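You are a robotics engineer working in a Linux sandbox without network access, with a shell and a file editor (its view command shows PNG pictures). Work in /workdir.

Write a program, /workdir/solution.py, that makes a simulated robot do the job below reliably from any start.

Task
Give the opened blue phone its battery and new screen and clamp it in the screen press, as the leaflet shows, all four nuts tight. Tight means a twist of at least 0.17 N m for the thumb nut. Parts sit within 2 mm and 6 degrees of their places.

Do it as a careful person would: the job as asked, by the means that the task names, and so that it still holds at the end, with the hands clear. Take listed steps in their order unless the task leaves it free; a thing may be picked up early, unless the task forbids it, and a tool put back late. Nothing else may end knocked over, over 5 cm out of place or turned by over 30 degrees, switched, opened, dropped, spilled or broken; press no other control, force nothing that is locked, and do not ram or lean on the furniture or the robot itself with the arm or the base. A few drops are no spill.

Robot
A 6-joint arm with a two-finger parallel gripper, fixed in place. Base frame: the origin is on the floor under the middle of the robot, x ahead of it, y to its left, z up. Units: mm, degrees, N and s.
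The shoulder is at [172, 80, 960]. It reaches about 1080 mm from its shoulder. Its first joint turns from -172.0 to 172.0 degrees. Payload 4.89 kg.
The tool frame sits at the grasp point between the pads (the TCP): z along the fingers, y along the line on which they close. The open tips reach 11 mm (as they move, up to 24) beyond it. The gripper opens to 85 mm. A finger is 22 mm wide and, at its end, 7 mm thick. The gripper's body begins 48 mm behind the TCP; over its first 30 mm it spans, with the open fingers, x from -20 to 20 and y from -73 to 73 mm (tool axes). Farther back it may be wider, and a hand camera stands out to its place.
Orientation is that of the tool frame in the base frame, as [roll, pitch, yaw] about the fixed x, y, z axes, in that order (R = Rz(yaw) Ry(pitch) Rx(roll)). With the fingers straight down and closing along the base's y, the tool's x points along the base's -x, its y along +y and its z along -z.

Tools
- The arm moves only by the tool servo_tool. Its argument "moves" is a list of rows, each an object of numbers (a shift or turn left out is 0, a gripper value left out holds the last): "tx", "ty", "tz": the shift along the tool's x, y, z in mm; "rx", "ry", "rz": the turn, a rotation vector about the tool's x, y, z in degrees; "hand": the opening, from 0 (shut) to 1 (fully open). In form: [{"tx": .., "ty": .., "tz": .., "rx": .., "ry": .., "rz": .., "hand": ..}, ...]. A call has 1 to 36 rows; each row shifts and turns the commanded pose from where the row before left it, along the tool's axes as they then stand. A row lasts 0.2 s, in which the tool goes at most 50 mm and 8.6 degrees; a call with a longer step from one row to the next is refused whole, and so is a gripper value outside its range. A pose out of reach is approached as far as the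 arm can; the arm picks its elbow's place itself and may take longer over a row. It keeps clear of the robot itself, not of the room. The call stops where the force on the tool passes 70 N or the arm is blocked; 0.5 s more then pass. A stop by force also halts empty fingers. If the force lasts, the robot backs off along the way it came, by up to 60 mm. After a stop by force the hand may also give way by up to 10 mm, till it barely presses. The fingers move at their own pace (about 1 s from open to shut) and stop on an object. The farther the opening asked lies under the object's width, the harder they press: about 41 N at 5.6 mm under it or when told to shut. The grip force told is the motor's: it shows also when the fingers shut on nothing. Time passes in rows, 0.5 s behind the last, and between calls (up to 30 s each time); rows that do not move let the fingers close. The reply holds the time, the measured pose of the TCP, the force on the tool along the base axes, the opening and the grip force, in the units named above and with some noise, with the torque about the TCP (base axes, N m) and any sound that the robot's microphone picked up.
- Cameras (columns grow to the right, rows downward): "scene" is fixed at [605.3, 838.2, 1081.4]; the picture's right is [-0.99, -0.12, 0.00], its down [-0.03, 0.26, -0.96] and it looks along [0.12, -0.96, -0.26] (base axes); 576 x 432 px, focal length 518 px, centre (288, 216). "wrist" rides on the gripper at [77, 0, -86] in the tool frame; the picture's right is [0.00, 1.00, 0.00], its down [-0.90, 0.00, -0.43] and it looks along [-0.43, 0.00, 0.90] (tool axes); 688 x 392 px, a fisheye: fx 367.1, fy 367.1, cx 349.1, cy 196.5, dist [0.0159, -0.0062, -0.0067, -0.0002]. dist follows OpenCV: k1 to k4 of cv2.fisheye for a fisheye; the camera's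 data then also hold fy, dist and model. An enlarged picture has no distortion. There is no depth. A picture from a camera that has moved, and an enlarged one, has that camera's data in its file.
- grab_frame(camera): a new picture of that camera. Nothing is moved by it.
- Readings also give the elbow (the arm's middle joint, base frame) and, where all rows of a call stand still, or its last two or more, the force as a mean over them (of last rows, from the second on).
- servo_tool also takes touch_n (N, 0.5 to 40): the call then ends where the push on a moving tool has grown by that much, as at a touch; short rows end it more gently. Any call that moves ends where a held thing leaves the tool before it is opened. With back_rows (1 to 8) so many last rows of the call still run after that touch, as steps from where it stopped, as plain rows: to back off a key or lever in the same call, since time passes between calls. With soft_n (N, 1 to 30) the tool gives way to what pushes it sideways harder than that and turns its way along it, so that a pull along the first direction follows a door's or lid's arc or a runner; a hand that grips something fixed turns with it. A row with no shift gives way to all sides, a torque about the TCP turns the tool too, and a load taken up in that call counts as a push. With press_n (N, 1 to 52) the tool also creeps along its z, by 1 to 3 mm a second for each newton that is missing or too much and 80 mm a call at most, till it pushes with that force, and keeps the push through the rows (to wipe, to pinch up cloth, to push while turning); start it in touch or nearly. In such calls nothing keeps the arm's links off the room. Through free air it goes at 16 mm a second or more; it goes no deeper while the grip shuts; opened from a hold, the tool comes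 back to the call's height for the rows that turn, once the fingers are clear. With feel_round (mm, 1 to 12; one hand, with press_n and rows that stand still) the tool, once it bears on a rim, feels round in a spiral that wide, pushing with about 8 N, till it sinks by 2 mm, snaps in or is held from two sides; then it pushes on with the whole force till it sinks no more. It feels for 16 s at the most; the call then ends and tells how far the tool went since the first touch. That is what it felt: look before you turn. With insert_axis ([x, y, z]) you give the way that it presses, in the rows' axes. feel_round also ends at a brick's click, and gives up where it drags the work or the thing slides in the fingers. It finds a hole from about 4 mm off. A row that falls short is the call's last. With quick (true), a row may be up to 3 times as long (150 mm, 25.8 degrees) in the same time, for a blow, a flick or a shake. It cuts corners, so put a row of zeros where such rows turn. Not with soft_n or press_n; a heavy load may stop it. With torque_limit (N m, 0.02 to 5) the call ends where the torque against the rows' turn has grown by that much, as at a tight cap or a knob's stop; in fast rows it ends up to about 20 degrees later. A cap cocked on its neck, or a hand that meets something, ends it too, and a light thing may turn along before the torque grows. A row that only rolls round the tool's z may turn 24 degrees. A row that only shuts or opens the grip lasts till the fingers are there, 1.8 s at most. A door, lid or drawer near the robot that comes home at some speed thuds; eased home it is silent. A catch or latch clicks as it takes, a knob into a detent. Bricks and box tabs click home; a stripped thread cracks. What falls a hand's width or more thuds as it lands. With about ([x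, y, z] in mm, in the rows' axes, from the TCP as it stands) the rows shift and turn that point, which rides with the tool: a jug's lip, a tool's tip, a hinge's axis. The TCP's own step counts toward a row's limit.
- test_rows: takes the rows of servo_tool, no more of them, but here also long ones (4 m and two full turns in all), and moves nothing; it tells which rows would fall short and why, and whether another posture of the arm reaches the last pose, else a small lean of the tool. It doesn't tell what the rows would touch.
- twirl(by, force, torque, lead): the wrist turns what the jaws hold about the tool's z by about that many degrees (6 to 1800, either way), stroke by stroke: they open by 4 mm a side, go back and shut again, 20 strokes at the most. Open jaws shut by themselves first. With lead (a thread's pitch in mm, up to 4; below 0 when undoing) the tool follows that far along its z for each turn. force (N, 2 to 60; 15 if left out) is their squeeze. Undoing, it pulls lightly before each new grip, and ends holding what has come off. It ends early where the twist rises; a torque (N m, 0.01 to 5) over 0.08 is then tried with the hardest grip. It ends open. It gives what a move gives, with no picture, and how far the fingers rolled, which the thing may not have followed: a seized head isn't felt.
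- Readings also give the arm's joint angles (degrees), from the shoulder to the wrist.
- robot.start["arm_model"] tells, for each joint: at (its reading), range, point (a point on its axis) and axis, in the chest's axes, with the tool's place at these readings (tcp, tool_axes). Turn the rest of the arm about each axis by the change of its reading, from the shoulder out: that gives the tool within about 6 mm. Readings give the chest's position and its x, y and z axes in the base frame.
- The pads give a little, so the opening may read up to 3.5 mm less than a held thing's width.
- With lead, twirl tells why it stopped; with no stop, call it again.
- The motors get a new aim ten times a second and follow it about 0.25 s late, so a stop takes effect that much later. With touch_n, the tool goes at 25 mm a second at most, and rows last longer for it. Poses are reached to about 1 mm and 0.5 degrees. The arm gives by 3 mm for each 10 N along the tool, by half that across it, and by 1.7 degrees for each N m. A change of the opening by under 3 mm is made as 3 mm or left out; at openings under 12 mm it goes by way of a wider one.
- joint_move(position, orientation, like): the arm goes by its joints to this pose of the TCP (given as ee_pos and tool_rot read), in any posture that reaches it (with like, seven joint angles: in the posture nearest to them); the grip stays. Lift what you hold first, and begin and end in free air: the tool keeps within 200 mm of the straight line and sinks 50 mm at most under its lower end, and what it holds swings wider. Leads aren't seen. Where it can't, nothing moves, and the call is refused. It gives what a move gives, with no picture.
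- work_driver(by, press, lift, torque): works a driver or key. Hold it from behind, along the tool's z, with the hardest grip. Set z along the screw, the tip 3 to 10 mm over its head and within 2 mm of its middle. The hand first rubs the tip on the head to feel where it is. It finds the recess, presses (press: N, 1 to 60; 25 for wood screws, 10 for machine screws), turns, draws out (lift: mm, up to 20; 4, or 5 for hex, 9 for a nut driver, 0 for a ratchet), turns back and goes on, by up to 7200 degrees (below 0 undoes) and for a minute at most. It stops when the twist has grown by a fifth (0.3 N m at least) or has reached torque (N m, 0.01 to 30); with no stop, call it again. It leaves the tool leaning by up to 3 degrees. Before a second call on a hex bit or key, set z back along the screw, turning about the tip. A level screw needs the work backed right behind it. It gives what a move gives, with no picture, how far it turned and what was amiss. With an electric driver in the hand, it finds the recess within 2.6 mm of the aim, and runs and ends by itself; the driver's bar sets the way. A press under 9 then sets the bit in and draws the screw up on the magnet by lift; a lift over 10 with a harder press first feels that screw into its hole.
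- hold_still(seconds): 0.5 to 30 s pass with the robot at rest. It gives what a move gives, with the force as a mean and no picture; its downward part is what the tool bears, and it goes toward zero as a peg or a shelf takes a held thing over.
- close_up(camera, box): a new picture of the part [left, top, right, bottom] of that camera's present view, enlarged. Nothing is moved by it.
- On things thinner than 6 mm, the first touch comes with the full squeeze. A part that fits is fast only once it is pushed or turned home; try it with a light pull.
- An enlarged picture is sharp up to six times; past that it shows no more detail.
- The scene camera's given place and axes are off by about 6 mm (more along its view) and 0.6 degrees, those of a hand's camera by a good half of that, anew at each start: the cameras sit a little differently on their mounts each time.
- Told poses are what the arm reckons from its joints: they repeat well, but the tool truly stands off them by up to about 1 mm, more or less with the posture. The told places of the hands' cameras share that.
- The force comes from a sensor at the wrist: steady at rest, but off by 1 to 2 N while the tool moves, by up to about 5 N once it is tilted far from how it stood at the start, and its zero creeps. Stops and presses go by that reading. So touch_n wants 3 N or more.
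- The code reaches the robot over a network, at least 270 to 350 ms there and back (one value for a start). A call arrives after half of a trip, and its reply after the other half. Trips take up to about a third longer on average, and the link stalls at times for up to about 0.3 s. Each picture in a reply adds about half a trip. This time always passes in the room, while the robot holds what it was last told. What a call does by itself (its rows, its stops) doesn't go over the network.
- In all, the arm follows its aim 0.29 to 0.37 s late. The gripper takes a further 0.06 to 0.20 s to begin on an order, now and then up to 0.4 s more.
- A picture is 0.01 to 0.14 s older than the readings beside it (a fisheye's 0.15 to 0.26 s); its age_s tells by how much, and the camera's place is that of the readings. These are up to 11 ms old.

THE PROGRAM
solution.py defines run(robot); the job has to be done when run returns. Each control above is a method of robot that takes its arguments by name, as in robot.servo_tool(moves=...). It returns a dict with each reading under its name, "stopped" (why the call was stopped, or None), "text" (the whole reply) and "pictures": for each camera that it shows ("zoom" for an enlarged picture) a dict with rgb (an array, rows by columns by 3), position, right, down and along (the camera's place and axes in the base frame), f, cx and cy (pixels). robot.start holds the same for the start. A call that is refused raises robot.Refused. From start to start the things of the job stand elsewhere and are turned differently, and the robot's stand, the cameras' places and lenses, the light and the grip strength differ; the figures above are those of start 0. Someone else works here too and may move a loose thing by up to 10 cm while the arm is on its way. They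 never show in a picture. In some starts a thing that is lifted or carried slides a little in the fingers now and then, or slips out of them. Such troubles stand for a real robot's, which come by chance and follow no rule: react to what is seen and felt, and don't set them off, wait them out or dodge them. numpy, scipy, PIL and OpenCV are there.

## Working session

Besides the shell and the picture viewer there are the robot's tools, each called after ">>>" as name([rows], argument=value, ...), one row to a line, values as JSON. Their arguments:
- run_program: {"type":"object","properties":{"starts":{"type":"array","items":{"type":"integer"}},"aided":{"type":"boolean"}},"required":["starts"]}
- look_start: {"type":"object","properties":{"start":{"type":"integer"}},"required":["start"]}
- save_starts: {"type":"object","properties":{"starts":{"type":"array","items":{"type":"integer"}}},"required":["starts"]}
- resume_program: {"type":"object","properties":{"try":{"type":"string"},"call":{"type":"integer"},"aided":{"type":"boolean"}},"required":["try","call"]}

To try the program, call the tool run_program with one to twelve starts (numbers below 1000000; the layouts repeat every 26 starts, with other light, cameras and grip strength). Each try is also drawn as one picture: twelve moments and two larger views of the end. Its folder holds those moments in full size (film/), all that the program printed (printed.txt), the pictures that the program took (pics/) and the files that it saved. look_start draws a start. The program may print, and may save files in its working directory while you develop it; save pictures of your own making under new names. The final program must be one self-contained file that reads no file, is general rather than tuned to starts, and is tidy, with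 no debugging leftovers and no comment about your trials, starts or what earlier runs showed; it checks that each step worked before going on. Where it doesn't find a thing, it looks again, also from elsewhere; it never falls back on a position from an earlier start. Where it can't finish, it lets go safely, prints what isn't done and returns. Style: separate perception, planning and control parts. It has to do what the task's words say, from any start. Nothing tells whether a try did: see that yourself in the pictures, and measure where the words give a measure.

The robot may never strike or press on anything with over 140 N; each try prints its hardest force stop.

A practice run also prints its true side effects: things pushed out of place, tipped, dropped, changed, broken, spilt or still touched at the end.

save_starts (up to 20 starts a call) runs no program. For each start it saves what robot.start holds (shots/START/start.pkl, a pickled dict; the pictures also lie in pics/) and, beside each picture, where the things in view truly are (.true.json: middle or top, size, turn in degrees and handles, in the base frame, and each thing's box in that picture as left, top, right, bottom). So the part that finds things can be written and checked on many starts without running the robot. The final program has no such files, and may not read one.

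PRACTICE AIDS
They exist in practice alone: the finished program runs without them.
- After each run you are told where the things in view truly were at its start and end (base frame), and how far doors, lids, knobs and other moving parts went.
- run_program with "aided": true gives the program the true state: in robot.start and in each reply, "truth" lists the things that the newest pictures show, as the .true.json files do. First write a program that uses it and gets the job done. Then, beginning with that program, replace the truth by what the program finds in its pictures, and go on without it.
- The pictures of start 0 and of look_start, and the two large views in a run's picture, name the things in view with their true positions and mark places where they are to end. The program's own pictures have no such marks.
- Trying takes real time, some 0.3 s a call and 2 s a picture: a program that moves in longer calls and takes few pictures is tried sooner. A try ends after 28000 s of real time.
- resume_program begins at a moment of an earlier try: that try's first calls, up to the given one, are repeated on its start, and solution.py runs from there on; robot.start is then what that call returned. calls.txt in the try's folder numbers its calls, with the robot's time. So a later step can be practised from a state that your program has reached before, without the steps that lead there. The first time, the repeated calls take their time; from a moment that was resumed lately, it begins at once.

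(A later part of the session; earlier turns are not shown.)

View /tmp/n.png

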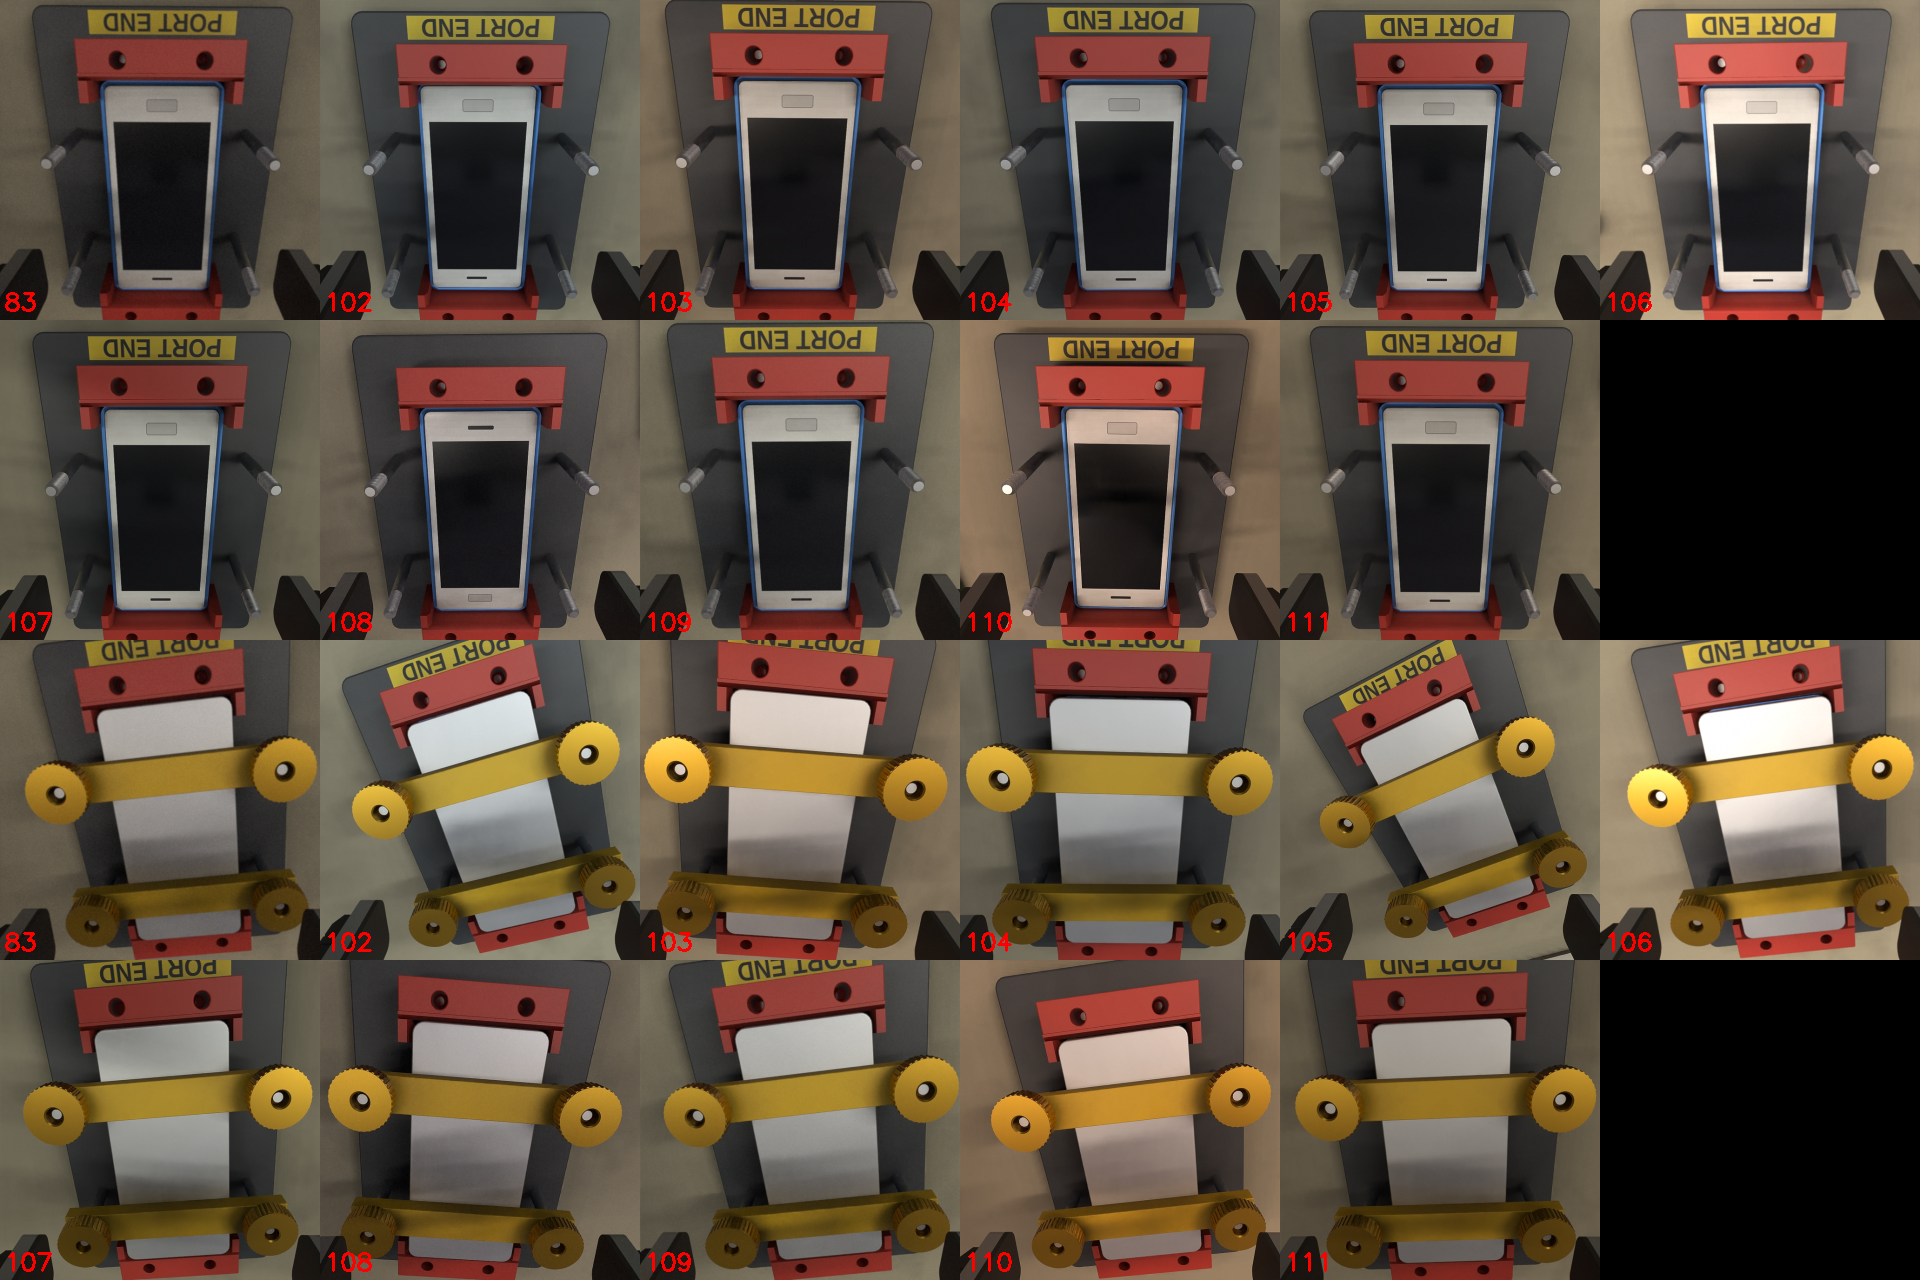

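View /workdir/runs/041_start110/film.png

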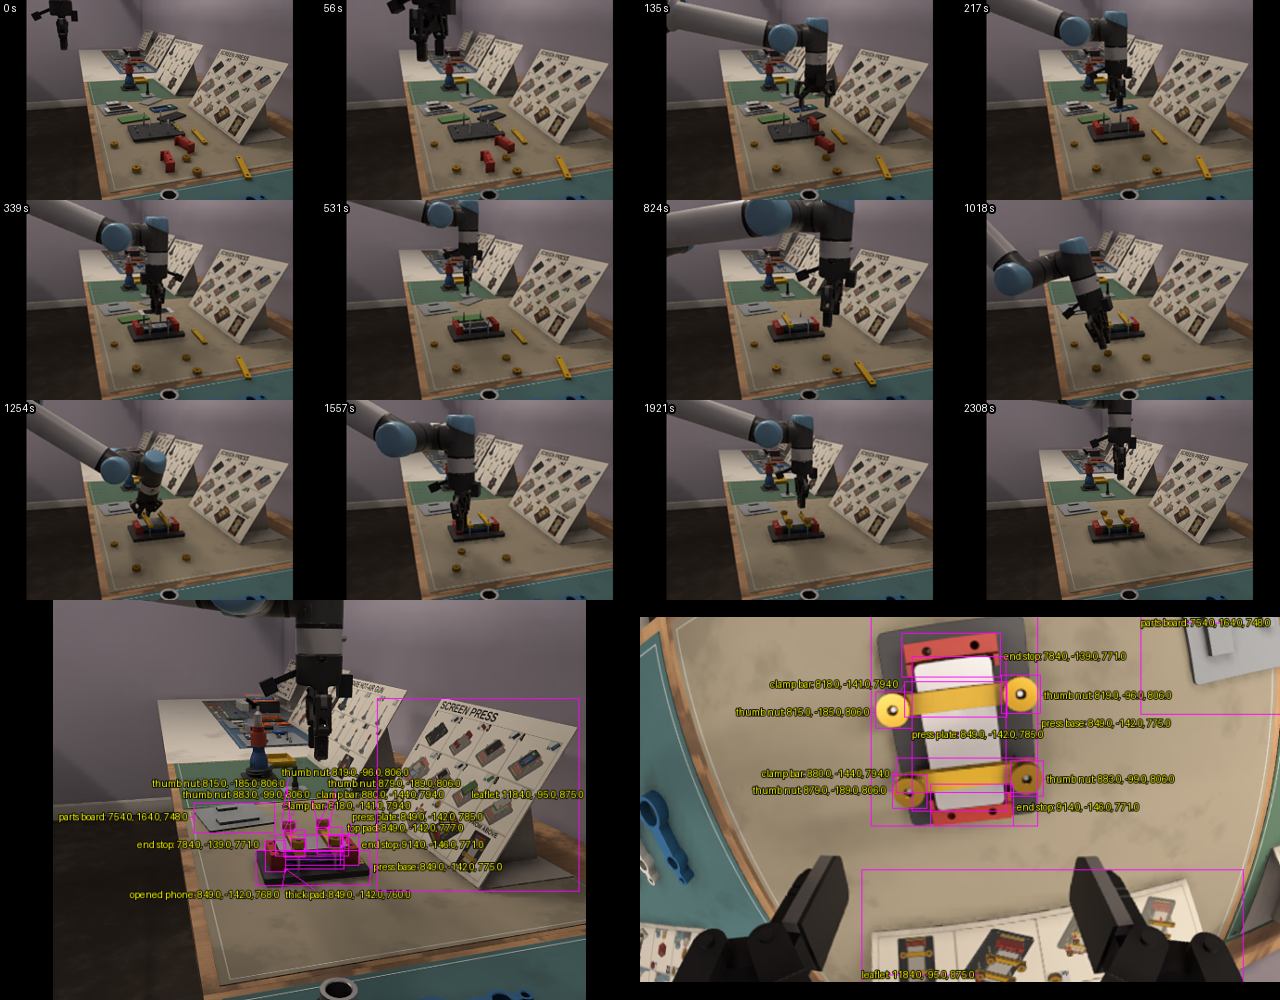

